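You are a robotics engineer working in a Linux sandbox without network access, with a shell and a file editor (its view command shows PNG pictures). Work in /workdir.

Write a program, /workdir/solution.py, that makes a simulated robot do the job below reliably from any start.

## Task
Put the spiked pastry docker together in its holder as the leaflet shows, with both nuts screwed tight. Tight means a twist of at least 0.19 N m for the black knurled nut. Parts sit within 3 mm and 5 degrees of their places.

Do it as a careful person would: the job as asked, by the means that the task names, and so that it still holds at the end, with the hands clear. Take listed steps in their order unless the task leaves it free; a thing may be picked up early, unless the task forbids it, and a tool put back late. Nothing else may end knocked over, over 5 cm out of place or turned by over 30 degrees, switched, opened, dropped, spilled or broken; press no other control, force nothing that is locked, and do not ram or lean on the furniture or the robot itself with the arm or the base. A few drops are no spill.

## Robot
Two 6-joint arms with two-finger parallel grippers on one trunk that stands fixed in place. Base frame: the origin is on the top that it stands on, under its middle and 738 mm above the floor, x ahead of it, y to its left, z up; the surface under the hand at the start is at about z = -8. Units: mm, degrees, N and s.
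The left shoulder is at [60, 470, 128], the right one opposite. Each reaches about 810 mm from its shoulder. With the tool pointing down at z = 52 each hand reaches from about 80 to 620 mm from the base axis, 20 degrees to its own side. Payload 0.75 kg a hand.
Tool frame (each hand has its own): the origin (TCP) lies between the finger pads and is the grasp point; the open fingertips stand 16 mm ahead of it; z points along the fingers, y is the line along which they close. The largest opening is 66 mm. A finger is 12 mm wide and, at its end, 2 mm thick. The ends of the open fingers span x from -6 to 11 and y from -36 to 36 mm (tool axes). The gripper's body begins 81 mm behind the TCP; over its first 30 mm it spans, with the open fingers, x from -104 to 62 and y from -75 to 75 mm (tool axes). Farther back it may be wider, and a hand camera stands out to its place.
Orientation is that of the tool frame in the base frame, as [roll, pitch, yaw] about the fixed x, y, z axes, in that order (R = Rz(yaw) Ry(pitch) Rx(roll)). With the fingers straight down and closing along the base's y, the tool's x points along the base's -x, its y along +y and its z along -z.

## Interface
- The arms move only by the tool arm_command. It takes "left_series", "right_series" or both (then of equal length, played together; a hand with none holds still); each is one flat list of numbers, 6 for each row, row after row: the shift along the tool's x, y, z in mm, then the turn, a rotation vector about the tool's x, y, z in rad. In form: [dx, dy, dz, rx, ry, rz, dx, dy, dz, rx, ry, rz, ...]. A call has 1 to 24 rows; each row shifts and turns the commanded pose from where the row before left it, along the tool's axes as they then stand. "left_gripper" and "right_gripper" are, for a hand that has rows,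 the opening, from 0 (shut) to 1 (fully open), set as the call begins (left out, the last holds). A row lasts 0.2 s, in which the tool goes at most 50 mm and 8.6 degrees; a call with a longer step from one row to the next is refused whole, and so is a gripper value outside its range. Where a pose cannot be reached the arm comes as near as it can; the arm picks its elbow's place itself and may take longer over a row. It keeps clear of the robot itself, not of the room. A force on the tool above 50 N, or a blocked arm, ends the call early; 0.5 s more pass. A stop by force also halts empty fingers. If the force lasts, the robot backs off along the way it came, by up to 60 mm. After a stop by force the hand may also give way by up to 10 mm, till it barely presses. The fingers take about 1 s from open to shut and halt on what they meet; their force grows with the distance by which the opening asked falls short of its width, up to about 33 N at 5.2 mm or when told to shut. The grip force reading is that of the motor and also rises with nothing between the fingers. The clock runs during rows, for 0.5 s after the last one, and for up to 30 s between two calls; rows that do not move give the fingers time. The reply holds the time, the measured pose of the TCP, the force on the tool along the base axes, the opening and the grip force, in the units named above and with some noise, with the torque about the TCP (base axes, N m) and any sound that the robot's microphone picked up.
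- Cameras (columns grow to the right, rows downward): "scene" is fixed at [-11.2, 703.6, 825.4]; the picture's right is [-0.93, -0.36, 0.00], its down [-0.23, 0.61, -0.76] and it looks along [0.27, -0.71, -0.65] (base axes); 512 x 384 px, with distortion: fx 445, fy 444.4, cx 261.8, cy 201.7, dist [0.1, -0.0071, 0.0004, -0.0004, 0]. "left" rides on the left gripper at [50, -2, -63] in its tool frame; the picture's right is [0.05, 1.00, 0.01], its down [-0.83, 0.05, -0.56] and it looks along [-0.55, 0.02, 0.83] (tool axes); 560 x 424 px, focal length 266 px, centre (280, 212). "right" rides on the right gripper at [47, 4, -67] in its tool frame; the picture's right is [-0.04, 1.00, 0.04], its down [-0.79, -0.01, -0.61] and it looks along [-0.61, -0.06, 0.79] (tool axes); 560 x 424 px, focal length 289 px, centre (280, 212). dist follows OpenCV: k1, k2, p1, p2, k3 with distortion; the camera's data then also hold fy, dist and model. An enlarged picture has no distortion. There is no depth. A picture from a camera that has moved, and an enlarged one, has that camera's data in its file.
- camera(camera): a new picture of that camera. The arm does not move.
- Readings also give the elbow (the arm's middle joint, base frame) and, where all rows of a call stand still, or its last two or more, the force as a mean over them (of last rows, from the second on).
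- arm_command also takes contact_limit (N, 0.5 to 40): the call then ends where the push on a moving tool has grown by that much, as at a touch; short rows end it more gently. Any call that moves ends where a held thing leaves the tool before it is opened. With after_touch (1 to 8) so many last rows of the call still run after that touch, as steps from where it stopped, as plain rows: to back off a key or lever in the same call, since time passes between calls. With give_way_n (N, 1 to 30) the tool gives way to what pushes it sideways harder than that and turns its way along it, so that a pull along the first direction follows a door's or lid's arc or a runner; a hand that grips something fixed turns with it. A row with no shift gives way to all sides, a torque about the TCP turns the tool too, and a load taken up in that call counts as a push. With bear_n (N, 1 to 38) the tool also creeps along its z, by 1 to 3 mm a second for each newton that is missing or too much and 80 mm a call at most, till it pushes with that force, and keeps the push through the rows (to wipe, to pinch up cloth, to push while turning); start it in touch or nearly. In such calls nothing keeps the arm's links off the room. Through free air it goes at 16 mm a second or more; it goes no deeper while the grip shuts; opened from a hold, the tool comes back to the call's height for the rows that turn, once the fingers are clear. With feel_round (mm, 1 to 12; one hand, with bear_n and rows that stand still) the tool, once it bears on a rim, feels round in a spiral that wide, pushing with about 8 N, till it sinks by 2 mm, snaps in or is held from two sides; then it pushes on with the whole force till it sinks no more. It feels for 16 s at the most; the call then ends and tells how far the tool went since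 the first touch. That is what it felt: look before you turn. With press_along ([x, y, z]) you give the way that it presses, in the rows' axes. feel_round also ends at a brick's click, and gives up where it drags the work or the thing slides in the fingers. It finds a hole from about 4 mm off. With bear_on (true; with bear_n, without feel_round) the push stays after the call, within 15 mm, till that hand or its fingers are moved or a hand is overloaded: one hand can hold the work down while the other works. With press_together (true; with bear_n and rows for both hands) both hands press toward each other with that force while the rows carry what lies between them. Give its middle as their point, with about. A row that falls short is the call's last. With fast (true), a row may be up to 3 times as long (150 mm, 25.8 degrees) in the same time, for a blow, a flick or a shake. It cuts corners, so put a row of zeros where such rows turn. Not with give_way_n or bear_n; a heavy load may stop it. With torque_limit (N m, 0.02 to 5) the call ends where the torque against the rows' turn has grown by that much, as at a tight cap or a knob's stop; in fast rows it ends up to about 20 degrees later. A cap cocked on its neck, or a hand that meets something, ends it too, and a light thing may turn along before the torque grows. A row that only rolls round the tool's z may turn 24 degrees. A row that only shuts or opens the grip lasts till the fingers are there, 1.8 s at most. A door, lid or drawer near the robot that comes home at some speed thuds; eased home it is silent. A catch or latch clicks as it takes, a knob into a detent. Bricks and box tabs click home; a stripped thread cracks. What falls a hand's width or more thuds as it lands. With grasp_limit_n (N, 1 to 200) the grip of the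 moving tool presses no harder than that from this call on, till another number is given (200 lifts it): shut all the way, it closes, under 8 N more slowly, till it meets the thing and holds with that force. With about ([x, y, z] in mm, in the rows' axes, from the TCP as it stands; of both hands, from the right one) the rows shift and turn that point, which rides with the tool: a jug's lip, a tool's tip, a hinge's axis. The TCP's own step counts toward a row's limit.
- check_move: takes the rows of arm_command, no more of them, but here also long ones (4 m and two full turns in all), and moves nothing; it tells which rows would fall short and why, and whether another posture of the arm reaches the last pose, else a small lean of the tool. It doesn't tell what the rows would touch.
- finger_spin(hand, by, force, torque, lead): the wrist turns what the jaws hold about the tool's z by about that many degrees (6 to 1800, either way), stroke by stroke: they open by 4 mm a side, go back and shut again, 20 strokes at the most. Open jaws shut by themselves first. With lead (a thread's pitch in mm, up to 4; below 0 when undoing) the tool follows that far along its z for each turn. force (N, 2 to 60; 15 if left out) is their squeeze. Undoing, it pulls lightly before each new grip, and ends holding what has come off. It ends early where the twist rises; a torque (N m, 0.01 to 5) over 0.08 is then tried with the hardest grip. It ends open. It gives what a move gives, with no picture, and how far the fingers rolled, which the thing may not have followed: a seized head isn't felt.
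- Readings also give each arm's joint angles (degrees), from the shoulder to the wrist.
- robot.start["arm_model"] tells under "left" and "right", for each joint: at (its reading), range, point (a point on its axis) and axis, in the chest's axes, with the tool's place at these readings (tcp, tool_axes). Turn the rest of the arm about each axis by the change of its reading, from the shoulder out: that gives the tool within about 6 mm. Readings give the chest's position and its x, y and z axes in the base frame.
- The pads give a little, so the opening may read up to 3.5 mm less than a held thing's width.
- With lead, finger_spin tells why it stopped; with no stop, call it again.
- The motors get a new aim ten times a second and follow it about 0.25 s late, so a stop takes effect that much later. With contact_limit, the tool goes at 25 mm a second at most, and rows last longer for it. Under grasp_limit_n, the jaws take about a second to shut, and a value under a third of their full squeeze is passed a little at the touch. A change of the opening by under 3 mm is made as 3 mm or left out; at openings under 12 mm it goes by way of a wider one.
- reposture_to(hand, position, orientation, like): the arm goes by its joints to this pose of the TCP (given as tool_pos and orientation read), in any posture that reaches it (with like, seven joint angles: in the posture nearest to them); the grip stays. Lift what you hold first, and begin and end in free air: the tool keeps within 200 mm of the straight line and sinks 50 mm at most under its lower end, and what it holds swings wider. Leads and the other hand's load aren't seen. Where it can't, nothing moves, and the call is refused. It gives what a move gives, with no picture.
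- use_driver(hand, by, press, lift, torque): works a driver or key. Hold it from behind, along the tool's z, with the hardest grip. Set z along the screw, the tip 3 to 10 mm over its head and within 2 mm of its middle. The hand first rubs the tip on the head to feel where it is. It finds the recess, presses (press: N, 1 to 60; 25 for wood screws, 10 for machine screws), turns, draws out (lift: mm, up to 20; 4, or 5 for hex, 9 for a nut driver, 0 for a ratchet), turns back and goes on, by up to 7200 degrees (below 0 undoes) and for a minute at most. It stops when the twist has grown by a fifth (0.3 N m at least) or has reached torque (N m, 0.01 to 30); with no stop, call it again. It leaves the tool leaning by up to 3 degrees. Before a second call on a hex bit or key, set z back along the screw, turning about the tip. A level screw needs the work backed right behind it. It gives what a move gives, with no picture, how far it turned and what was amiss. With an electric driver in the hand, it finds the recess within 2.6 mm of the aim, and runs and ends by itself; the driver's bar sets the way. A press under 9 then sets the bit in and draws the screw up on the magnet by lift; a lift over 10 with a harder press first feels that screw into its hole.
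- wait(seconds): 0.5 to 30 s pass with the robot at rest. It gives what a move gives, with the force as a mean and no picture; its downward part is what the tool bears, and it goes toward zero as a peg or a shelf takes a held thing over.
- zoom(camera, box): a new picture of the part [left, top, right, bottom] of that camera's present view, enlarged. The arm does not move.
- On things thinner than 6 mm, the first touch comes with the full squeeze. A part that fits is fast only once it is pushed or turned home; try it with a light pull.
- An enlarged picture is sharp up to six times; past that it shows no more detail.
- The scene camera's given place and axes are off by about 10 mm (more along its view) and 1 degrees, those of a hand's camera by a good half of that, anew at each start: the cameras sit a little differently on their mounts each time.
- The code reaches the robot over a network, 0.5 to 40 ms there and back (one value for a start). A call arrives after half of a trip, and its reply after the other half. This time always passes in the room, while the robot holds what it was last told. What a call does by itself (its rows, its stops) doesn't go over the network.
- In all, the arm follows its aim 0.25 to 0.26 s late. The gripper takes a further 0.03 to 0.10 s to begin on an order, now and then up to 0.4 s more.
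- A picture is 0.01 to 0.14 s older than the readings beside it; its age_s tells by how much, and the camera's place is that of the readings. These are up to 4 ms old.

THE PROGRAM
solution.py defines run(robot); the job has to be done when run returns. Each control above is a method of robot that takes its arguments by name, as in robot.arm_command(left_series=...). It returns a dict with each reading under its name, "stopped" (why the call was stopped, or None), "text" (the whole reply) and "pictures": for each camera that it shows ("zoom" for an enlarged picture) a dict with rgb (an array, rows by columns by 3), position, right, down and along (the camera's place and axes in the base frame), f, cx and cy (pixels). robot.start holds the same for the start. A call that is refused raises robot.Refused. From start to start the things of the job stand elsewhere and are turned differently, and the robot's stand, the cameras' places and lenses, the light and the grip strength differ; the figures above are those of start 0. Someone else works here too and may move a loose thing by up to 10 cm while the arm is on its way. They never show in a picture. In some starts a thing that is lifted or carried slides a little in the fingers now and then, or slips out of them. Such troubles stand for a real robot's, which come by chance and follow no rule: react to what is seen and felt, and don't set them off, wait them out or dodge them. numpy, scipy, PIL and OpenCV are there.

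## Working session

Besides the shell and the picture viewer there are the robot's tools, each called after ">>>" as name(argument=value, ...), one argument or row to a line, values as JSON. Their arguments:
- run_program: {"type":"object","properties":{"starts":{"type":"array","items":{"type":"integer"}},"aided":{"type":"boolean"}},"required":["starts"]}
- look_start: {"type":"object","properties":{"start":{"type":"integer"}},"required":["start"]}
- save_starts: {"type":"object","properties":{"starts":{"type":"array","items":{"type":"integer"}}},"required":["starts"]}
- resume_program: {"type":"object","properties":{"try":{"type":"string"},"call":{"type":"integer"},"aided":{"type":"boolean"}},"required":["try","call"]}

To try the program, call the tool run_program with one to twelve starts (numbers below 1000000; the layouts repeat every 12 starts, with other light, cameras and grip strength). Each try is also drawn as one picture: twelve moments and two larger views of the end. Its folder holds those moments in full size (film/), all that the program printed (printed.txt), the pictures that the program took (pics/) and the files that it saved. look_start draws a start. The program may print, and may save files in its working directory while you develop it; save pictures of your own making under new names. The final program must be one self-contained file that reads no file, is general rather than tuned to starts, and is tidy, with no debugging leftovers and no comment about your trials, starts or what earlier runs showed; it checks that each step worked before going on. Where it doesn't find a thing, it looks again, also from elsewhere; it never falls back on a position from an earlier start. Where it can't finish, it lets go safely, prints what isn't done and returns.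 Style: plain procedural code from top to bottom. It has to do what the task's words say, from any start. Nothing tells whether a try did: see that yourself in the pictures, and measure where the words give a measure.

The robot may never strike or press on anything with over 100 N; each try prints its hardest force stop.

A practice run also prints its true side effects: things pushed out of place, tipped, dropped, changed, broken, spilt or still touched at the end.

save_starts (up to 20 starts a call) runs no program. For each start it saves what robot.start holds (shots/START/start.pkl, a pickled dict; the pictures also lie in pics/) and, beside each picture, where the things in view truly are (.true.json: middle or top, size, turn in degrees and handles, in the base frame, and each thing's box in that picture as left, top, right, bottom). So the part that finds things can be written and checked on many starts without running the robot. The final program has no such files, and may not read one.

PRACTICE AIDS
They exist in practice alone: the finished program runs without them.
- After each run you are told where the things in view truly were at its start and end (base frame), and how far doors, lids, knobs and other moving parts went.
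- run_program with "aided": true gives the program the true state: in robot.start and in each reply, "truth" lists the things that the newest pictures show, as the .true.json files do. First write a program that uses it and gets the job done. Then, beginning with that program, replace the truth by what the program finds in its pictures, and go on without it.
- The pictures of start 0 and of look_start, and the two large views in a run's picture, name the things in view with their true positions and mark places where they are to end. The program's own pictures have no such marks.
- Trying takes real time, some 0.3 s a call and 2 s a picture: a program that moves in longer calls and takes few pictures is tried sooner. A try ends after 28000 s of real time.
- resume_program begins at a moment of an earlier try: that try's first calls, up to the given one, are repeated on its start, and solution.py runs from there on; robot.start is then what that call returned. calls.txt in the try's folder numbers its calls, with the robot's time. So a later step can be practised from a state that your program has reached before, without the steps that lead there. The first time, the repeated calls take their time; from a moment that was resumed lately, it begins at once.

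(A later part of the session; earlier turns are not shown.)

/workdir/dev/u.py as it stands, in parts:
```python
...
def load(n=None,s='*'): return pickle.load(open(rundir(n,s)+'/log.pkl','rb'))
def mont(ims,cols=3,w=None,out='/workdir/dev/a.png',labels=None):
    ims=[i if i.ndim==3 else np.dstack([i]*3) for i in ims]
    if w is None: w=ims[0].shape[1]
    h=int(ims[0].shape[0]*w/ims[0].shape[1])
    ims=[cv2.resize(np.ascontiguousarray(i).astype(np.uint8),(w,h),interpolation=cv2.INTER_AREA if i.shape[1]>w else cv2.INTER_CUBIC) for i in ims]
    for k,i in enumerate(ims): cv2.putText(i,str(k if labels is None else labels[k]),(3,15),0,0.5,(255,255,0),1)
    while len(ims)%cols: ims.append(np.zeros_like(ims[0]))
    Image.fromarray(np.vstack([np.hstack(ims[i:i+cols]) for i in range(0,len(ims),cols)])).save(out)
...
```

```bash
cd /workdir/dev && cat src/hook.py u.py v7.py; ls -la . src ../runs ../shots | head -120
```

```text
# ---- development hook ----
import pickle as _pk, traceback as _tb
_LOG=[]
def note(*a): _LOG.append(dict(k='note',t=' '.join(str(np.round(x,2)) if isinstance(x,(float,np.ndarray)) else str(x) for x in a)))
def _pack(r):
    r=dict(r);r['pictures']={k:dict(p,rgb=cv2.imencode('.png',p['rgb'])[1]) for k,p in r.get('pictures',{}).items()};return r
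class _Proxy:
    def __init__(s,r): s._r=r;s.start=r.start;s.Refused=r.Refused;_LOG.append(dict(k='start',r=_pack(r.start)))
    def __getattr__(s,n):
        def f(**kw):
            r=getattr(s._r,n)(**kw);_LOG.append(dict(k='call',n=n,kw=kw,r=_pack(r)));return r
        return f
_run=run
def run(robot):
    np.set_printoptions(precision=2,suppress=True,linewidth=200)
    try: _run(_Proxy(robot))
    finally: _pk.dump(_LOG,open('log.pkl','wb'))
import pickle, numpy as np, cv2, glob, json, os
from PIL import Image
from scipy.spatial.transform import Rotation as Rot
np.set_printoptions(precision=2,suppress=True,linewidth=170)
def rundir(n=None,s='*'):
    if n is None: return sorted(glob.glob('/workdir/runs/*'))[-1]
    return glob.glob('/workdir/runs/%03d_start%s'%(n,s))[0]
def load(n=None,s='*'): return pickle.load(open(rundir(n,s)+'/log.pkl','rb'))
def mont(ims,cols=3,w=None,out='/workdir/dev/a.png',labels=None):
    ims=[i if i.ndim==3 else np.dstack([i]*3) for i in ims]
    if w is None: w=ims[0].shape[1]
    h=int(ims[0].shape[0]*w/ims[0].shape[1])
    ims=[cv2.resize(np.ascontiguousarray(i).astype(np.uint8),(w,h),interpolation=cv2.INTER_AREA if i.shape[1]>w else cv2.INTER_CUBIC) for i in ims]
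    for k,i in enumerate(ims): cv2.putText(i,str(k if labels is None else labels[k]),(3,15),0,0.5,(255,255,0),1)
    while len(ims)%cols: ims.append(np.zeros_like(ims[0]))
    Image.fromarray(np.vstack([np.hstack(ims[i:i+cols]) for i in range(0,len(ims),cols)])).save(out)
if os.path.exists('/workdir/dev/a.png'): os.remove('/workdir/dev/a.png')
def unpack(r):
    r=dict(r);r['pictures']={k:dict(p,rgb=cv2.imdecode(p['rgb'],1)) for k,p in r['pictures'].items()};return r
def overlay(G,view,kind,pose,k=1):
    im=cv2.resize((255*(view.rgb/255.)**.7).astype(np.uint8),None,fx=k,fy=k,interpolation=cv2.INTER_CUBIC)
    c=G['outline'](kind,G['apply'](np.linalg.inv(pose),view.pose[:3,3]))
    for u in G['project'](view,G['apply'](pose,c[:,:3])): cv2.circle(im,tuple(int(x) for x in np.clip(((u+.5)*k-.5)*8,-1e5,1e5)),8,(0,255,0),-1,cv2.LINE_AA,3)
    return im
from u import *
exec(open('main.py').read())
import time
ims=[]
for s in (24,4,30,32,33,34):
    D=pickle.load(open(f'/tmp/cal{s}.pkl','rb'));V,P=pickle.load(open(f'/tmp/views{s}.pkl','rb'));job=Record(scale=D['sc'])
    t=time.time();F=find_frame(job,V);t1=time.time();C=find_leaflets(V)
    print(s,apply(F,np.array([86,0,0])),yaw_of(F),[(t['centre'],t['yaw']) for t in D['T'].values() if 'docker frame' in t['name'] or 'side' in t['name']],len(C),round(t1-t,1),round(time.time()-t1,1))
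    print('   ',[tuple(np.r_[p[:2,3],yaw_of(p)].astype(int).tolist()) for v in V for k,p in candidates(v) if k=='side arm'])
    im=np.clip(np.dstack([mean_top_view(V,h*job.scale,2) for h in (100,60,17)])*330+40,0,255).astype(np.uint8)
    light = cv2.GaussianBlur(mean_top_view(V, 8, 0), (0, 0), 2);im[np.abs(light - cv2.GaussianBlur(light, (0, 0), 12)) > 0.08]//=3
    job.fixed=C;job.frame=F;job.loose=job.mounted=[]
    for p in obstacles(job): cv2.circle(im,tuple(int(x) for x in p[:2]-MAP_CORNER),1,(0,255,255),-1)
    ims.append(im.transpose(1,0,2))
mont(ims,2,850)
.:
total 7704
drwxr-xr-x 3 agent agent    4096 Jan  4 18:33 .
drwxr-xr-x 7 agent agent    4096 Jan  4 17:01 ..
-rw-r--r-- 1 agent agent 2426759 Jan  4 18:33 a.png
-rw-r--r-- 1 agent agent    1763 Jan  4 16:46 base0.py
-rw-r--r-- 1 agent agent    5146 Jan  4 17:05 base1.py
-rw-r--r-- 1 agent agent    7273 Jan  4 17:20 base2.py
-rw-r--r-- 1 agent agent  426471 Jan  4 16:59 cal.pkl
-rw-r--r-- 1 agent agent 2435080 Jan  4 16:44 m0.png
-rw-r--r-- 1 agent agent 2431347 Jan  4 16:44 m1.png
-rw-r--r-- 1 agent agent   37297 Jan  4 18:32 main.py
-rw-r--r-- 1 agent agent    1284 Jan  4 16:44 mont.py
-rw-r--r-- 1 agent agent     302 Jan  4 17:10 show.py
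drwxr-xr-x 2 agent agent    4096 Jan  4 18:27 src
-rw-r--r-- 1 agent agent    1465 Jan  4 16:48 t1.py
-rw-r--r-- 1 agent agent     688 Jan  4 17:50 t10.py
-rw-r--r-- 1 agent agent    1929 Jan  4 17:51 t11.py
-rw-r--r-- 1 agent agent    1703 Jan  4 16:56 t2.py
-rw-r--r-- 1 agent agent    2426 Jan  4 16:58 t3.py
-rw-r--r-- 1 agent agent     735 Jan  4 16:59 t4.py
-rw-r--r-- 1 agent agent    2709 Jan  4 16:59 t5.py
-rw-r--r-- 1 agent agent     696 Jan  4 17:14 t6.py
-rw-r--r-- 1 agent agent     310 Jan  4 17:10 t7.py
-rw-r--r-- 1 agent agent    2130 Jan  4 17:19 t8.py
-rw-r--r-- 1 agent agent     749 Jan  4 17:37 t9.py
-rw-r--r-- 1 agent agent    1628 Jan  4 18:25 u.py
-rw-r--r-- 1 agent agent     716 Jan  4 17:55 v1.py
-rw-r--r-- 1 agent agent     424 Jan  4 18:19 v2.py
-rw-r--r-- 1 agent agent    1966 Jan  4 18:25 v3.py
-rw-r--r-- 1 agent agent    2370 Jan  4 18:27 v4.py
-rw-r--r-- 1 agent agent    1876 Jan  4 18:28 v5.py
-rw-r--r-- 1 agent agent    2431 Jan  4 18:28 v6.py
-rw-r--r-- 1 agent agent    1062 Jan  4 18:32 v7.py

../runs:
total 124
drwxr-xr-x 31 agent agent 4096 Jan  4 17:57 .
drwxr-xr-x  7 agent agent 4096 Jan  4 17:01 ..
drwxr-xr-x  3 agent agent 4096 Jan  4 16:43 002_start1
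drwxr-xr-x  4 agent agent 4096 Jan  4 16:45 003_start6
drwxr-xr-x  4 agent agent 4096 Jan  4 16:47 004_start6
drwxr-xr-x  4 agent agent 4096 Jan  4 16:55 005_start10
drwxr-xr-x  4 agent agent 4096 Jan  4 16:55 005_start6
drwxr-xr-x  4 agent agent 4096 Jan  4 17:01 006_start10
drwxr-xr-x  4 agent agent 4096 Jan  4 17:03 007_start10
drwxr-xr-x  4 agent agent 4096 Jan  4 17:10 008_start6
drwxr-xr-x  4 agent agent 4096 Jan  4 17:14 009_start6
drwxr-xr-x  4 agent agent 4096 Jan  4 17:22 010_start6
drwxr-xr-x  4 agent agent 4096 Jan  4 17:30 011_start6
drwxr-xr-x  4 agent agent 4096 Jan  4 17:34 012_start6
drwxr-xr-x  4 agent agent 4096 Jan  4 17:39 013_start6
drwxr-xr-x  4 agent agent 4096 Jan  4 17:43 014_start6
drwxr-xr-x  4 agent agent 4096 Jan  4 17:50 015_start6
drwxr-xr-x  4 agent agent 4096 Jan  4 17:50 016_start6
drwxr-xr-x  4 agent agent 4096 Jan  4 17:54 017_start4
drwxr-xr-x  4 agent agent 4096 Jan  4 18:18 018_start24
drwxr-xr-x  4 agent agent 4096 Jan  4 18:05 018_start25
drwxr-xr-x  4 agent agent 4096 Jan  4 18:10 018_start26
drwxr-xr-x  4 agent agent 4096 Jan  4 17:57 018_start27
drwxr-xr-x  4 agent agent 4096 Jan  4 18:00 018_start29
drwxr-xr-x  4 agent agent 4096 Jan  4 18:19 018_start30
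drwxr-xr-x  4 agent agent 4096 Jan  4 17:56 018_start31
drwxr-xr-x  4 agent agent 4096 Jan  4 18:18 018_start32
drwxr-xr-x  4 agent agent 4096 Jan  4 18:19 018_start33
drwxr-xr-x  4 agent agent 4096 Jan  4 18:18 018_start34
drwxr-xr-x  4 agent agent 4096 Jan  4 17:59 018_start35
drwxr-xr-x  4 agent agent 4096 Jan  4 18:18 018_start4

../shots:
total 88
drwxr-xr-x 22 agent agent 4096 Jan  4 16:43 .
drwxr-xr-x  7 agent agent 4096 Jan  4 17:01 ..
drwxr-xr-x  3 agent agent 4096 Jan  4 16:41 0
drwxr-xr-x  3 agent agent 4096 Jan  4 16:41 1
drwxr-xr-x  3 agent agent 4096 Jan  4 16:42 10
drwxr-xr-x  3 agent agent 4096 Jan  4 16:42 11
drwxr-xr-x  3 agent agent 4096 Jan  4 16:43 12
drwxr-xr-x  3 agent agent 4096 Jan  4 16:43 13
drwxr-xr-x  3 agent agent 4096 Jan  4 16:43 14
drwxr-xr-x  3 agent agent 4096 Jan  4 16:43 15
drwxr-xr-x  3 agent agent 4096 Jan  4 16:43 16
drwxr-xr-x  3 agent agent 4096 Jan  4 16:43 17
drwxr-xr-x  3 agent agent 4096 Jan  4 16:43 18
drwxr-xr-x  3 agent agent 4096 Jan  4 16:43 19
drwxr-xr-x  3 agent agent 4096 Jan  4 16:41 2
drwxr-xr-x  3 agent agent 4096 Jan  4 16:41 3
drwxr-xr-x  3 agent agent 4096 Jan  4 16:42 4
drwxr-xr-x  3 agent agent 4096 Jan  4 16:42 5
drwxr-xr-x  3 agent agent 4096 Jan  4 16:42 6
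drwxr-xr-x  3 agent agent 4096 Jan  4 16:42 7
drwxr-xr-x  3 agent agent 4096 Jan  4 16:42 8
drwxr-xr-x  3 agent agent 4096 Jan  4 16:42 9

src:
total 36
drwxr-xr-x 2 agent agent 4096 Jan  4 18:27 .
drwxr-xr-x 3 agent agent 4096 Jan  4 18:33 ..
-rw-r--r-- 1 agent agent 4419 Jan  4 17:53 a.py
-rw-r--r-- 1 agent agent 3893 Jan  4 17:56 b.py
-rw-r--r-- 1 agent agent 4009 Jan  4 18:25 c.py
-rw-r--r-- 1 agent agent 2159 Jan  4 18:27 d.py
-rw-r--r-- 1 agent agent  802 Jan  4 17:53 hook.py
-rw-r--r-- 1 agent agent  436 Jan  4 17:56 x1.py
```

View /workdir/start0/pics/000_scene.png

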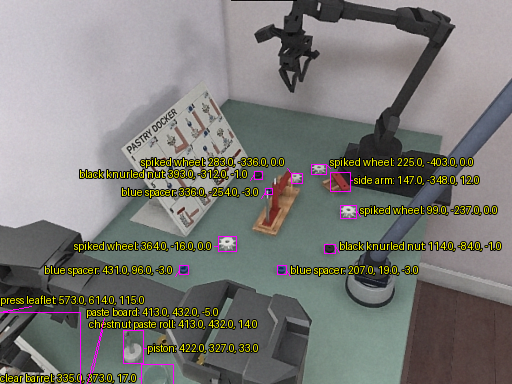

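```bash
cd /workdir && ls runs/016_start6 runs/016_start6/film runs/011_start6; cat dev/v4.py dev/v6.py; cat shots/6/pics/*scene*.true.json | head -c 5000; cat dev/base2.py
```

```text
runs/011_start6:
calls.txt
film
film.png
log.pkl
pics
printed.txt
solution.py

runs/016_start6:
calls.txt
film
film.png
log.pkl
pics
printed.txt
solution.py

runs/016_start6/film:
00_0s.png
01_0s.png
02_7s.png
03_7s.png
04_7s.png
05_7s.png
06_14s.png
07_14s.png
08_14s.png
09_14s.png
10_16s.png
11_16s.png
from u import *
exec(''.join(open(f'src/{x}.py').read() for x in 'abcd'))
import time
N={'wheel':'spiked','spacer':'spacer','nut':'knurled'};R=[]
for s in (24,4,30,32,33,34):
    L=load(18,s);rb=Record(start=unpack(L[0]['r']));arms={n:make_arm(rb,n) for n in ('right','left')}
    job=Record(arms=list(arms.values()),sightings=[],scale=1.);T={};V=[]
    for l in L[1:]:
        for t in l['r'].get('truth') or []: T[(t['name'],tuple(t['centre']))]=t
        if l['n']=='arm_command':
            for a in arms.values(): take_readings(a,l['r'])
        if 'cand' in l:
            k,X,sc=l['cand'];v=make_view(arms[l['kw']['camera']],unpack(l['r'])['pictures']['zoom'])
            X=X+[0,0,{'wheel':1,'spacer':3,'nut':7}[k]]
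            P,sup=fit([v],k,level_pose(X),[5,5,0,0,0,0,12]);r,h,ho=ROUND[k];del v.level
            f=np.array(tints(colours(v,P,circle((r+ho)/2,0)[:,:3])))
            V.append((v,k,apply(np.linalg.inv(v.pose),P[:3,3])))
            if sup>.5 and f[0].std()<.1 and (k!='wheel' or spikes(v,P)[1]>.2): note_sighting(job,v,k,P[:3,3],h)
    W=[60,50,40,30,25,20,15,10,6,3,2,1.5]
    t=time.time();X=calibrate(job,W);t=time.time()-t
    E=[a.errors for a in job.arms]
    ids=[min([k for k in T if N[o.kind] in k[0]],key=lambda k:np.linalg.norm(x[:2]-k[1][:2])) for o,x in zip(job.sightings,X)]
    Y=np.array([k[1][:2] for k in ids]);M={k:np.median([x for x,i in zip(X,ids) if i==k],0) for k in set(ids)}
    res=np.linalg.norm(X-[M[k] for k in ids],axis=1)
    a=np.array([M[k][:2] for k in M])@[1,1j];b=np.array([k[1][:2] for k in M])@[1,1j];z=np.vdot(a-a.mean(),b-b.mean())/np.vdot(a-a.mean(),a-a.mean())
    print(s,len(X),'t %.1f'%t,'res',np.percentile(res,[50,90,100]),'n',sorted(ids.count(k) for k in M),'shift',np.round(b.mean()-a.mean(),1),'sc %.4f rot %.2f'%(abs(z),np.degrees(np.angle(z))),'err',abs((a-a.mean())*z/abs(z)-(b-b.mean())).max().round(2))
    for e in E: print('    ',e)
    rng=np.random.default_rng(1);o=[]
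    for i in range(4):
        for a,e in zip(job.arms,E): a.errors=e+rng.normal(size=24)*DOUBT*1.1
        X2=calibrate(job,W);o.append(np.abs(X2-X).max().round(1))
    print('    restarts',np.array(o))
    for a,e in zip(job.arms,E): a.errors=e;a.robot=None
    sc=[t for t in T.values() if 'docker frame' in t['name']][0]['size'][0]/198
    pickle.dump(dict(job=job,V=V,T=T,sc=sc),open(f'/tmp/cal{s}.pkl','wb'))
from u import *
exec(''.join(open(f'src/{x}.py').read() for x in 'abcd'))
import time
from itertools import combinations
def printed_points(views):
    sift, found, points = cv2.SIFT_create(600, contrastThreshold=0.02), [], [np.zeros((0,3))]
    for view in views:
        keys, looks = sift.detectAndCompute(cv2.cvtColor(view.rgb, cv2.COLOR_RGB2GRAY), view.free)
        if len(keys) > 1:
            rays = np.c_[(cv2.KeyPoint_convert(keys) - view.centre) / view.focal, np.ones(len(keys))] @ view.pose[:3, :3].T
            found.append((view.pose[:3, 3], rays / np.linalg.norm(rays, axis=1, keepdims=True), looks))
    for (eye, rays, looks), (other_eye, other_rays, other_looks) in combinations(found, 2):
        for best, second in cv2.BFMatcher().knnMatch(looks, other_looks, 2):
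            ray, other = rays[best.queryIdx], other_rays[best.trainIdx]
            if best.distance < 0.8 * second.distance and ray @ other < 0.99:
                far, other_far = np.linalg.lstsq(np.c_[ray, -other], other_eye - eye, rcond=None)[0]
                if np.linalg.norm(eye + far * ray - other_eye - other_far * other) < 1.5 and 80 < far < 700:
                    points.append(eye + far * ray)
    return np.vstack(points)
ims=[]
for s in (24,4,30,32,33,34):
    D=pickle.load(open(f'/tmp/cal{s}.pkl','rb'));L=load(18,s);arms={a.name:a for a in D['job'].arms};V=[]
    for l in L[1:]:
        if l['n']=='arm_command':
            for a in arms.values(): take_readings(a,l['r'])
        if l['n']=='camera': h=l['kw']['camera'];V.append(make_view(arms[h],unpack(l['r'])['pictures'][h]))
    t=time.time();P=printed_points(V);print(s,len(P),time.time()-t,[(t['centre'],t['size'],t['yaw']) for t in D['T'].values() if 'leaflet' in t['name']])
    pickle.dump((V,P),open(f'/tmp/views{s}.pkl','wb'))
    G=TABLE[::2,::2]+[0,0,20];A=np.array([np.where(sample(v.free,project(v,G))[...,None]>0,sample(v.rgb,project(v,G)),np.nan) for v in V],np.float32)
    im=np.nan_to_num(np.nanmedian(A,0)).astype(np.uint8)
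    for p in P[P[:,2]>25]: cv2.circle(im,(int(p[1]/2+360),int(p[0]/2-10)),1,(255,int(min(255,p[2])),0) if p[2]<270 else (0,0,255),-1)
    for t in D['T'].values():
        if 'leaflet' in t['name']:
            c=apply(level_pose(t['centre'],t['yaw']),np.array([[1,1,0],[1,-1,0],[-1,-1,0],[-1,1,0]])*t['size']/2);cv2.polylines(im,[np.int32(np.c_[c[:,1]/2+360,c[:,0]/2-10])],True,(0,255,0))
    ims.append(im)
mont(ims,2,850)
{"time_s": 0.0, "things": [{"name": "spiked wheel", "centre": [209.0, 166.0, 3.0], "size": [49.0, 49.0, 16.0], "yaw": 17.0, "tilt": 0, "foot_top_z": [-5.0, 10.0], "box": [140, 306, 166, 331]}, {"name": "blue spacer", "centre": [410.0, -50.0, 0.0], "size": [22.0, 22.0, 10.0], "yaw": -122.0, "tilt": 0, "foot_top_z": [-5.0, 4.0], "box": [150, 196, 160, 206]}, {"name": "spiked wheel", "centre": [151.0, -157.0, 3.0], "size": [49.0, 49.0, 16.0], "yaw": -12.0, "tilt": 0, "foot_top_z": [-5.0, 10.0], "box": [264, 215, 287, 235]}, {"name": "blue spacer", "centre": [334.0, 31.0, 0.0], "size": [22.0, 22.0, 10.0], "yaw": 174.0, "tilt": 0, "foot_top_z": [-5.0, 4.0], "box": [149, 235, 160, 246]}, {"name": "spiked wheel", "centre": [335.0, 122.0, 3.0], "size": [49.0, 49.0, 16.0], "yaw": -54.0, "tilt": 0, "foot_top_z": [-5.0, 10.0], "box": [110, 258, 136, 280]}, {"name": "blue spacer", "centre": [134.0, 24.0, 0.0], "size": [22.0, 22.0, 10.0], "yaw": -147.0, "tilt": 0, "foot_top_z": [-5.0, 4.0], "box": [225, 281, 237, 292]}, {"name": "spiked wheel", "centre": [220.0, -309.0, 3.0], "size": [49.0, 49.0, 16.0], "yaw": 18.0, "tilt": 0, "foot_top_z": [-5.0, 10.0], "box": [278, 162, 298, 180]}, {"name": "side arm", "centre": [220.0, -399.0, 14.0], "size": [85.0, 26.0, 8.0], "yaw": 25.0, "tilt": 0, "foot_top_z": [10.0, 18.0], "box": [291, 139, 326, 153]}, {"name": "black knurled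 nut", "centre": [343.0, -263.0, 2.0], "size": [26.0, 26.0, 14.0], "yaw": 113.0, "tilt": 0, "foot_top_z": [-5.0, 8.0], "box": [230, 155, 241, 164]}, {"name": "black knurled nut", "centre": [378.0, -147.0, 2.0], "size": [26.0, 26.0, 14.0], "yaw": 10.0, "tilt": 0, "foot_top_z": [-5.0, 8.0], "box": [187, 176, 199, 186]}, {"name": "chestnut paste roll", "centre": [449.0, 455.0, 16.0], "size": [37.0, 37.0, 35.0], "yaw": -96.0, "tilt": 0, "foot_top_z": [-1.0, 34.0]}, {"name": "clear barrel", "centre": [342.0, 395.0, 20.0], "size": [49.0, 49.0, 50.0], "yaw": -75.0, "tilt": 0, "foot_top_z": [-5.0, 45.0], "box": [-16, 350, 20, 387]}, {"name": "red seal ring", "centre": [359.0, 483.0, -2.0], "corners": [[378.0, 498.0, -5.0], [342.0, 501.0, -5.0], [337.0, 471.0, -5.0], [372.0, 462.0, -5.0]], "top_z": 0.0}, {"name": "paste board", "centre": [449.0, 455.0, -3.0], "size": [56.0, 56.0, 4.0], "yaw": -96.0, "tilt": 0, "foot_top_z": [-5.0, -1.0]}, {"name": "piston", "centre": [480.0, 382.0, 35.0], "size": [37.0, 37.0, 81.0], "yaw": -65.0, "tilt": 0, "foot_top_z": [-5.0, 75.0]}, {"name": "docker frame", "centre": [282.0, -149.0, 66.0], "size": [195.0, 26.0, 123.0], "yaw": -95.0, "tilt": 0, "foot_top_z": [4.0, 128.0], "box": [192, 157, 256, 226]}]}import numpy as np, pickle, cv2
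from scipy.spatial.transform import Rotation as Rot
np.set_printoptions(precision=2,suppress=True,linewidth=160)
S={}; LOG=[]; ARM={}
J=[0,1,3,4,5,6]
def rod(w): return cv2.Rodrigues(np.asarray(w,float))[0]
def lg(R): return Rot.from_matrix(R).as_rotvec()
def pose(r,h):
    return np.array(r[h+'_tool_pos'],float), Rot.from_euler('xyz',r[h+'_orientation'],degrees=True).as_matrix()
def joints(r,h): return np.radians(np.array(r[h+'_joint angles'])[J])
def model(st):
    for h in('left','right'):
        m=st['arm_model'][h]; a=np.array(m['axis'])[J]; a/=np.linalg.norm(a,axis=1)[:,None]
        c=np.round(st['chest position'])
        ARM[h]=dict(axis=a,point=np.array(m['point'])[J]+c,at=np.radians(np.array(m['at'])[J]),rng=np.radians(np.array(m['range'])[J]),tcp=np.array(m['tcp'])+c,R=Rot.from_matrix(np.array(m['tool_axes']).T).as_matrix())
def init(robot):
    S['robot']=robot; S['r']=robot.start; model(robot.start)
    LOG.append(dict(k='start',r=robot.start))
    for h in ARM: S[h]=ARM[h]['at'].copy()
def fk(h,q,jac=False):
    m=ARM[h];R=np.eye(3);t=np.zeros(3);A=[];C=[]
    for a,c,d in zip(m['axis'],m['point'],q-m['at']):
        A.append(R@a);C.append(R@c+t)
        Q=rod(a*d);t=t+R@(c-Q@c);R=R@Q
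    p=R@m['tcp']+t
    if jac: return p,R@m['R'],np.vstack([np.cross(A,p-np.array(C)).T,np.array(A).T]),np.array(C)
    return p,R@m['R']
def ik(h,p,R,q=None):
    m=ARM[h]
    if q is None:
        sg=m['axis'][0][2]; d=np.array(p)-m['point'][0]; az=np.arctan2(d[1],d[0]); yaw=np.arctan2(-R[0,1],R[1,1])
        q=np.array([sg*az,0.2,1.3,0,1.6,sg*((az-yaw+np.pi)%(2*np.pi)-np.pi)])
    for i in range(40):
        p0,R0,Jc,_=fk(h,q,True); e=np.r_[(p-p0)/200,lg(R@R0.T)]
        if np.linalg.norm(e)<1e-6: break
        Jc[:3]/=200; d=np.linalg.solve(Jc.T@Jc+1e-4*np.eye(6),Jc.T@e); q=q+d/max(1,np.abs(d).max()/0.5)
    if np.linalg.norm(e)>1e-4 or np.any(q<m['rng'][:,0]+0.04) or np.any(q>m['rng'][:,1]-0.04) or q[2]<0.35: return None
    return q
def down(yaw,pitch=0,roll=0):
    return Rot.from_euler('xyz',[roll,pitch,yaw],degrees=True).as_matrix()@np.diag([-1.,1,-1])
def play(h,qs,**kw):
    rows=[];p0,R0=fk(h,S[h])
    for q in qs:
        p,R=fk(h,q);rows.append(list(R0.T@(p-p0))+list(lg(R0.T@R)));p0,R0=p,R
    for i in range(0,len(rows),24):
        r=S['robot'].arm_command(**{h+'_series':[float(x) for q in rows[i:i+24] for x in q]},**kw)
        if r['stopped'] or 'out of reach' in r['text']: print('STOP',r['stopped'],extra(r)); break
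    S[h]=qs[-1].copy(); S['r']=r
    LOG.append(dict(k='move',h=h,cmd=S[h],r={k:v for k,v in r.items() if k!='pictures'}))
    return r
def extra(r): return {k:r[k] for k in r if not k.startswith(('left_','right_','chest','time','text','stopped','truth','right joints','left joints','pictures'))}
def goq(h,q,hold=1,step=35,**kw):
    (p0,R0),(p,R)=fk(h,S[h]),fk(h,q); d=np.degrees(np.abs(q-S[h]))
    n=max(1,int(np.ceil(np.linalg.norm(p-p0)/step)))
    while True:
        qs=[S[h]+(q-S[h])*(i+1)/n for i in range(n)]
        P=[fk(h,x) for x in [S[h]]+qs]
        if all(np.linalg.norm(a[0]-b[0])<45 and np.linalg.norm(lg(a[1].T@b[1]))<0.145 for a,b in zip(P,P[1:])): break
        n+=1
    return play(h,qs+[q]*hold,**kw)
def line(h,p,R=None,step=20,hold=1,**kw):
    p0,R0=fk(h,S[h]);p=np.array(p,float)
    if R is None:R=R0
    w=lg(R0.T@R);n=max(1,int(np.ceil(np.linalg.norm(p-p0)/step)),int(np.ceil(np.linalg.norm(w)/0.14)));qs=[S[h]]
    for i in range(1,n+1): qs.append(ik(h,p0+(p-p0)*i/n,R0@rod(w*i/n),qs[-1]))
    return play(h,qs[1:]+[qs[-1]]*hold,**kw)
def pic(h,box=None,tag=''):
    r=S['robot'].camera(camera=h) if box is None else S['robot'].zoom(camera=h,box=[int(x) for x in box])
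    p=list(r['pictures'].values())[0]
    LOG.append(dict(k='pic',h=h,p=p,tag=tag,truth=r.get('truth'),r={k:v for k,v in S['r'].items() if k!='pictures'},cmd=S.get(h)))
    return p,r.get('truth')
def save():
    pickle.dump(LOG,open('log.pkl','wb'))
def qread(r,h):
    q=joints(r,h);p,R=pose(r,h);p0,R0,Jc,_=fk(h,q,True)
    w=np.r_[[1/0.04]*3,[1/0.0005]*9]
    return q+np.linalg.lstsq(np.vstack([Jc,np.eye(6)])*w[:,None],np.r_[p-p0,lg(R@R0.T),np.zeros(6)]*w,rcond=None)[0]
OFF={'right':np.radians([-0.02,-0.15,0.25,-2.43,2.06,2.79])}
def tik(h,p,R,q=None):
    q=ik(h,np.array(p,float),R,q)
    return None if q is None else q-OFF[h]
def tpose(h): return fk(h,qread(S['r'],h)+OFF[h])
def note(*a): LOG.append(dict(k='note',t=' '.join(str(x) for x in a)))
def fine(h,xy,tol=0.2,gain=0.8,pt=np.zeros(3),n=15):
    es=[]
    for i in range(n):
        q=qread(S['r'],h);p,R,Jc,_=fk(h,q+OFF[h],True);e=xy-(p+R@pt)[:2];es.append(round(float(np.linalg.norm(e)),2))
        if es[-1]<tol: break
        d=np.zeros(6);d[3:5]=gain*np.linalg.solve(Jc[:2,3:5],e);play(h,[S[h]+d])
    return es
def zoomat(h,X,k,tag=''):
    st=S['robot'].start;c=st['pictures'][h];p0,R0=pose(st,h);p,R=tpose(h)
    cp=p+R@(R0.T@(c['position']-p0)+[-2.7,3,-.3]);Rc=R@R0.T@np.array([c['right'],c['down'],c['along']]).T
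    v=Rc.T@(X-cp);u=v[:2]/v[2]*c['f']+[280,212];w=np.array([280,212])/k;u=np.clip(u,w,[560,424]-w)
    return pic(h,np.round(np.r_[u-w,u+w]),tag)
def tfk(q):
    _,R,Jc,C=fk('right',q,True);A=Jc[3:].T
    M=[(0.8,(C[1]*.3+C[2]*.7),1),(0.32,(C[2]+C[3])/2,2),(0.41,(C[3]+C[4])/2,3),(0.12,C[4]*.6+C[5]*.4,4),(0.66,C[5]+R@[-15,0,5],5)]
    T=np.zeros(6)
    for m,c,k in M:
        for j in range(k+1): T[j]+=A[j]@np.cross(c-C[j],[0,0,-9.81*m])/1000
    p,R,_,C=fk('right',q+np.radians(np.array([0.7,-0.38,1.12,-2.36,2.12,2.81])+np.array([0,-0.01,-0.19,0,0.18,0])*T),True)
    p=p-.92*(C[2]-C[1])/300-.59*(C[4]-C[2])/300
    B=rod(np.radians([-.55,-.36,0]));return B@(p-[60,-470,0])+[68.95,-466.58,0],B@R
def tik(h,p,R,q=None):
    p=np.array(p,float);p1,R1=p.copy(),R
    for i in range(4):
        q=ik(h,p1,R1,q);pt,Rt=tfk(q);p1=p1+p-pt;R1=R@Rt.T@R1
    return q
def tpose(h): return tfk(qread(S['r'],h))
def servo(h,p,R,tol=.6,n=14):
    for i in range(n):
        q=qread(S['r'],h);pt,Rt=tfk(q);e=p-pt
        if np.linalg.norm(e[:2])<tol and abs(e[2])<1: break
        if i<2 or abs(e[2])>1: d=(tik(h,p,R,q)-q)*.8
        else:
            d=np.zeros(6);d[3:5]=.7*np.linalg.solve(fk(h,q,True)[2][:2,3:5],e[:2])
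        play(h,[S[h]+d])
    note('servo',i,e)
def st(h,t,ref=0):
    r=S['r'];p,R=tpose(h);note(t,p-ref,'cmd',tfk(S[h])[0]-ref,'F',r[h+'_force'],'T',r[h+'_torque'],'gap',r[h+'_finger_gap'],r[h+'_grasp_force'],extra(r))
def scene(X,k=6,tag=''):
    c=S['robot'].start['pictures']['scene'];v=np.array([c['right'],c['down'],c['along']])@(X-c['position']);u=v[:2]/v[2]*c['f']+[c['cx'],c['cy']];w=np.array([256,192])/k
    p,T=pic('scene',np.r_[u-w,u+w],tag)
    note('   truth',[(t['name'][-6:],t['centre'],t.get('tilt')) for t in T if np.linalg.norm(np.array(t['centre'])[:2]-X[:2])<70 and t['centre'][2]>X[2]-130])
def pick(h,X,yaw,tipz,dx=3,op=1):
    R=down(yaw);p=np.array([X[0],X[1],tipz+15])-R[:,0]*dx
    goq(h,tik(h,[p[0],p[1],185],R),right_gripper=op);goq(h,tik(h,p+[0,0,25],R));servo(h,p+[0,0,25],R,1)
    line(h,fk(h,S[h])[0]-[0,0,23],step=10);servo(h,p,R);st(h,'at',p)
    play(h,[S[h]]*7,right_gripper=0);st(h,'shut',p)
    line(h,fk(h,S[h])[0]+[0,0,170]);st(h,'up');p,R=tpose(h);zoomat(h,p+R[:,2]*5,2,'held');scene(p)
A=np.array([288.0,-64.8,128])
```

```bash
cd /workdir/dev && cat > w1.py <<'EOF'
from u import *
ims=[];lab=[]
for n in (10,11,12):
    L=load(n)
    for l in L:
        if l['k']=='pic' and l['h']!='scene': ims.append(l['p']['rgb']);lab.append(f"{n} {l['tag']}")
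print(len(ims))
mont(ims[:20],4,420,labels=lab)
EOF
python3 w1.py; tail -60 ../runs/010_start6/solution.py | tail -40; cat show.py
```

```text
6
        q=ik(h,p1,R1,q);pt,Rt=tfk(q);p1=p1+p-pt;R1=R@Rt.T@R1
    return q
def tpose(h): return tfk(qread(S['r'],h))
def servo(h,p,R,tol=.6,n=14):
    for i in range(n):
        q=qread(S['r'],h);pt,Rt=tfk(q);e=p-pt
        if np.linalg.norm(e[:2])<tol and abs(e[2])<1: break
        if i<2 or abs(e[2])>1: d=(tik(h,p,R,q)-q)*.8
        else:
            d=np.zeros(6);d[3:5]=.7*np.linalg.solve(fk(h,q,True)[2][:2,3:5],e[:2])
        play(h,[S[h]+d])
    note('servo',i,e)
def st(h,t,ref=0):
    r=S['r'];p,R=tpose(h);note(t,p-ref,'cmd',tfk(S[h])[0]-ref,'F',r[h+'_force'],'T',r[h+'_torque'],'gap',r[h+'_finger_gap'],r[h+'_grasp_force'],extra(r))
def scene(X,k=6,tag=''):
    c=S['robot'].start['pictures']['scene'];v=np.array([c['right'],c['down'],c['along']])@(X-c['position']);u=v[:2]/v[2]*c['f']+[c['cx'],c['cy']];w=np.array([256,192])/k
    p,T=pic('scene',np.r_[u-w,u+w],tag)
    note('   truth',[(t['name'][-6:],t['centre'],t.get('tilt')) for t in T if np.linalg.norm(np.array(t['centre'])[:2]-X[:2])<70 and t['centre'][2]>X[2]-130])
def pick(h,X,yaw,tipz,dx=3,op=1):
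    R=down(yaw);p=np.array([X[0],X[1],tipz+15])-R[:,0]*dx
    goq(h,tik(h,[p[0],p[1],185],R),right_gripper=op);goq(h,tik(h,p+[0,0,25],R));servo(h,p+[0,0,25],R,1)
    line(h,fk(h,S[h])[0]-[0,0,23],step=10);servo(h,p,R);st(h,'at',p)
    play(h,[S[h]]*7,right_gripper=0);st(h,'shut',p)
    line(h,fk(h,S[h])[0]+[0,0,170]);st(h,'up');p,R=tpose(h);zoomat(h,p+R[:,2]*5,2,'held');scene(p)
A=np.array([288.0,-64.8,128])
def run(robot):
  try:
    init(robot); h='right'
    for X,yaw,op,depth in [([151,-157],-12+11.25,1,75),([134,24],100,.7,60),([220,-309],18,1,55)]:
        pick(h,X,yaw,-5.3+1.5,op=op)
        R=down(85);p=A+[0,0,16.5]-R[:,0]*3
        goq(h,tik(h,p+[0,0,25],R));goq(h,tik(h,p+[0,0,10],R));servo(h,p+[0,0,3],R);scene(p)
        for i in range(11):
            line(h,fk(h,S[h])[0]-[0,0,3],hold=0);st(h,'dn',p)
        scene(p)
        if (tpose(h)[0]-p)[2]<-22:
            for i in range(3): line(h,fk(h,S[h])[0]-[0,0,(depth-30)/3],step=4,hold=0);st(h,'dn',p)
        scene(p-[0,0,40])
        play(h,[S[h]]*5,right_gripper=op);st(h,'open',p);line(h,fk(h,S[h])[0]+[0,0,depth+40]);scene(p-[0,0,70])
  finally: save()
from u import *
import sys
L=load(int(sys.argv[1]))
for l in L:
    if l['k']=='note': print(l['t'])
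P=[l for l in L if l['k']=='pic']
if len(sys.argv)>4: P=P[eval(sys.argv[4])]
if P: mont([l['p']['rgb'] for l in P],int(sys.argv[2]),int(sys.argv[3]),labels=[f"{i} {l['tag']}" for i,l in enumerate(P)])
```

View /workdir/dev/a.png

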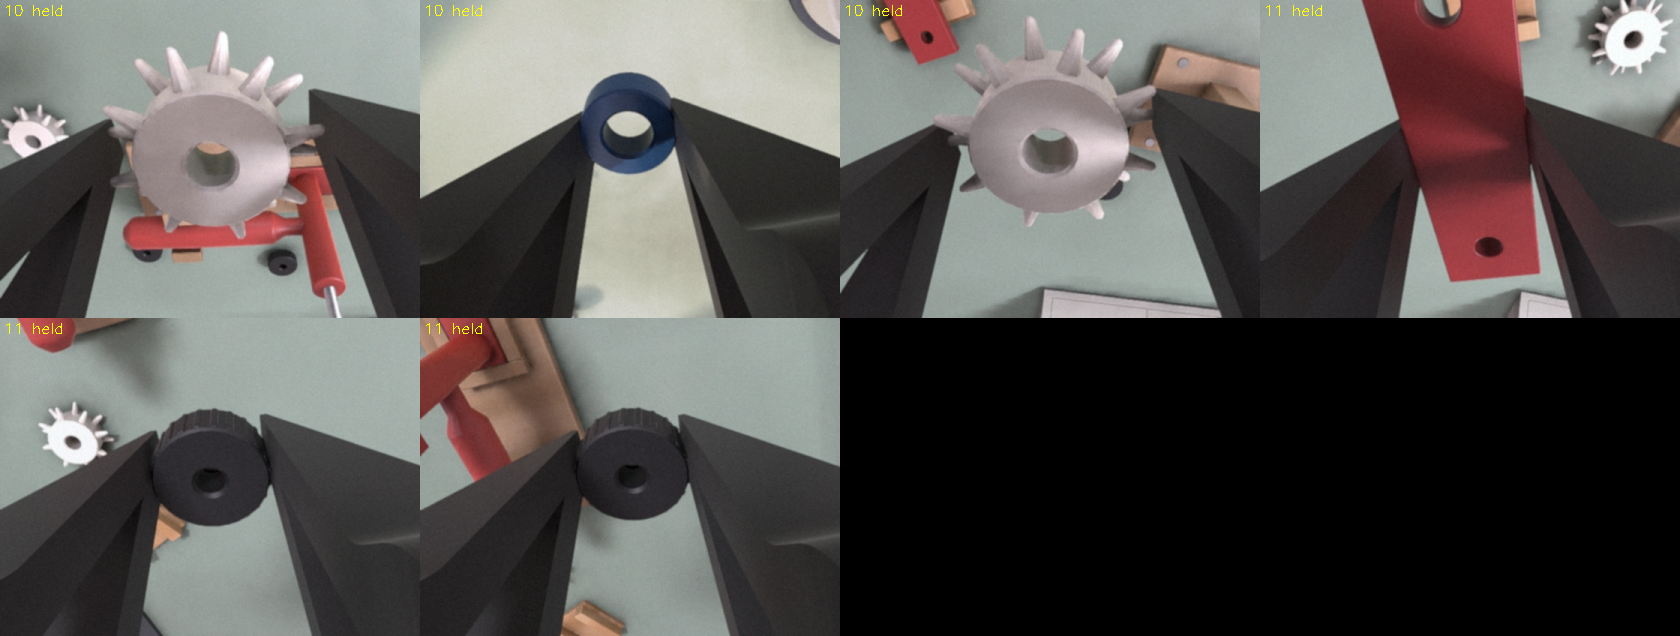

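```bash
cd /workdir/dev && cat > w2.py <<'EOF'
from u import *
own=('spiked wheel','blue spacer','side arm','black knurled nut')
names={}
for s in range(20):
    T={}
    for f in glob.glob(f'../shots/{s}/pics/*.true.json'):
        for t in json.load(open(f))['things']: T[(t['name'],tuple(t['centre']))]=t
    for t in T.values(): names.setdefault(t['name'],[]).append(t.get('foot_top_z',[0,0])[1]-t.get('foot_top_z',[0,0])[0])
    d=sorted((round(np.linalg.norm(np.subtract(a['centre'],b['centre'])[:2])),a['name'],a['centre'][:2],b['name']) for a in T.values() if a['name'] in own for b in T.values() if b['name'] not in own and 'frame' not in b['name'])
    print(s,len(T),d[:2])
for n,v in names.items(): print(n,len(v),max(v))
for s in (24,4,30,32,33,34):
    T=pickle.load(open(f'/tmp/cal{s}.pkl','rb'))['T']
    d=sorted((round(np.linalg.norm(np.subtract(a['centre'],b['centre'])[:2])),a['name'],a['centre'][:2],b['name']) for a in T.values() if a['name'] in own for b in T.values() if b['name'] not in own and 'frame' not in b['name'])
    print(s,d[:2]);
print({t['name']:t.get('size') for t in T.values()})
EOF
python3 w2.py
```

```text
0 16 [(231, 'blue spacer', [431.0, 96.0], 'piston'), (293, 'blue spacer', [431.0, 96.0], 'clear barrel')]
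1 16 [(123, 'spiked wheel', [348.0, 161.0], 'brass thumb nut'), (176, 'spiked wheel', [267.0, 136.0], 'brass thumb nut')]
2 16 [(197, 'spiked wheel', [381.0, -183.0], 'docker leaflet'), (239, 'spiked wheel', [312.0, 77.0], 'clear barrel')]
3 16 [(10, 'side arm', [187.0, -292.0], 'short rest'), (82, 'blue spacer', [208.0, -204.0], 'short rest')]
4 16 [(7, 'side arm', [192.0, -339.0], 'short rest'), (87, 'spiked wheel', [193.0, -245.0], 'short rest')]
5 16 [(137, 'spiked wheel', [317.0, 191.0], 'clear barrel'), (268, 'spiked wheel', [317.0, 191.0], 'chestnut paste roll')]
6 16 [(265, 'spiked wheel', [209.0, 166.0], 'clear barrel'), (273, 'spiked wheel', [335.0, 122.0], 'clear barrel')]
7 15 [(10, 'side arm', [205.0, -139.0], 'short rest'), (70, 'blue spacer', [150.0, -191.0], 'short rest')]
8 16 [(336, 'spiked wheel', [374.0, 17.0], 'red seal ring'), (377, 'spiked wheel', [374.0, 17.0], 'chestnut paste roll')]
9 16 [(239, 'spiked wheel', [476.0, 173.0], 'piston'), (241, 'spiked wheel', [476.0, 173.0], 'clear barrel')]
10 16 [(307, 'spiked wheel', [235.0, 85.0], 'clear barrel'), (326, 'spiked wheel', [340.0, 50.0], 'clear barrel')]
11 16 [(238, 'blue spacer', [177.0, 147.0], 'perforated die'), (289, 'spiked wheel', [311.0, 97.0], 'perforated die')]
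12 16 [(293, 'blue spacer', [431.0, 96.0], 'clear barrel'), (336, 'blue spacer', [431.0, 96.0], 'chestnut paste roll')]
13 16 [(123, 'spiked wheel', [348.0, 161.0], 'brass thumb nut'), (176, 'spiked wheel', [267.0, 136.0], 'brass thumb nut')]
14 16 [(9, 'side arm', [267.0, -505.0], 'short rest'), (83, 'blue spacer', [313.0, -565.0], 'short rest')]
15 16 [(10, 'side arm', [187.0, -292.0], 'short rest'), (82, 'blue spacer', [208.0, -204.0], 'short rest')]
16 15 [(7, 'side arm', [192.0, -339.0], 'short rest'), (87, 'spiked wheel', [193.0, -245.0], 'short rest')]
17 16 [(178, 'spiked wheel', [317.0, 191.0], 'piston'), (268, 'spiked wheel', [317.0, 191.0], 'chestnut paste roll')]
18 16 [(236, 'spiked wheel', [335.0, 122.0], 'round knob'), (265, 'spiked wheel', [209.0, 166.0], 'clear barrel')]
19 15 [(10, 'side arm', [205.0, -139.0], 'short rest'), (70, 'blue spacer', [150.0, -191.0], 'short rest')]
spiked wheel 80 17.0
blue spacer 60 11.0
side arm 20 9.0
black knurled nut 40 15.0
chestnut paste roll 11 38.0
clear barrel 11 52.0
paste board 9 5.0
red seal ring 10 0
piston 7 85.0
press leaflet 4 261.0
docker frame 17 134.0
brass thumb nut 13 14.0
docker leaflet 8 259.0
guide bush 4 18.0
press base 4 192.0
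catch cup 4 22.0
short rest 7 15.0
round knob 6 26.0
perforated die 2 31.0
24 [(19, 'side arm', [147.0, -348.0], 'short rest'), (88, 'spiked wheel', [225.0, -403.0], 'short rest')]
4 [(7, 'side arm', [192.0, -339.0], 'short rest'), (87, 'spiked wheel', [193.0, -245.0], 'short rest')]
30 [(0, 'side arm', [221.0, -399.0], 'short rest'), (90, 'spiked wheel', [220.0, -309.0], 'short rest')]
32 [(0, 'side arm', [338.0, -565.0], 'short rest'), (124, 'spiked wheel', [374.0, 17.0], 'brass thumb nut')]
33 [(10, 'side arm', [241.0, -418.0], 'short rest'), (127, 'spiked wheel', [476.0, 173.0], 'round knob')]
34 [(15, 'side arm', [483.0, -385.0], 'short rest'), (205, 'spiked wheel', [235.0, 85.0], 'brass thumb nut')]
{'spiked wheel': [53.0, 53.0, 17.0], 'blue spacer': [23.0, 23.0, 11.0], 'side arm': [92.0, 28.0, 9.0], 'black knurled nut': [28.0, 28.0, 15.0], 'docker frame': [211.0, 28.0, 133.0], 'red seal ring': None, 'chestnut paste roll': [34.0, 34.0, 32.0], 'clear barrel': [51.0, 51.0, 52.0], 'paste board': [60.0, 60.0, 4.0], 'perforated die': [50.0, 50.0, 28.0], 'piston': [37.0, 37.0, 81.0], 'catch cup': [56.0, 54.0, 19.0], 'press base': [195.0, 113.0, 183.0], 'guide bush': [29.0, 29.0, 17.0], 'brass thumb nut': [29.0, 29.0, 14.0], 'short rest': [51.0, 57.0, 15.0], 'docker leaflet': [415.0, 191.0, 262.0], 'round knob': [36.0, 36.0, 24.0], 'press leaflet': [415.0, 191.0, 262.0]}
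```

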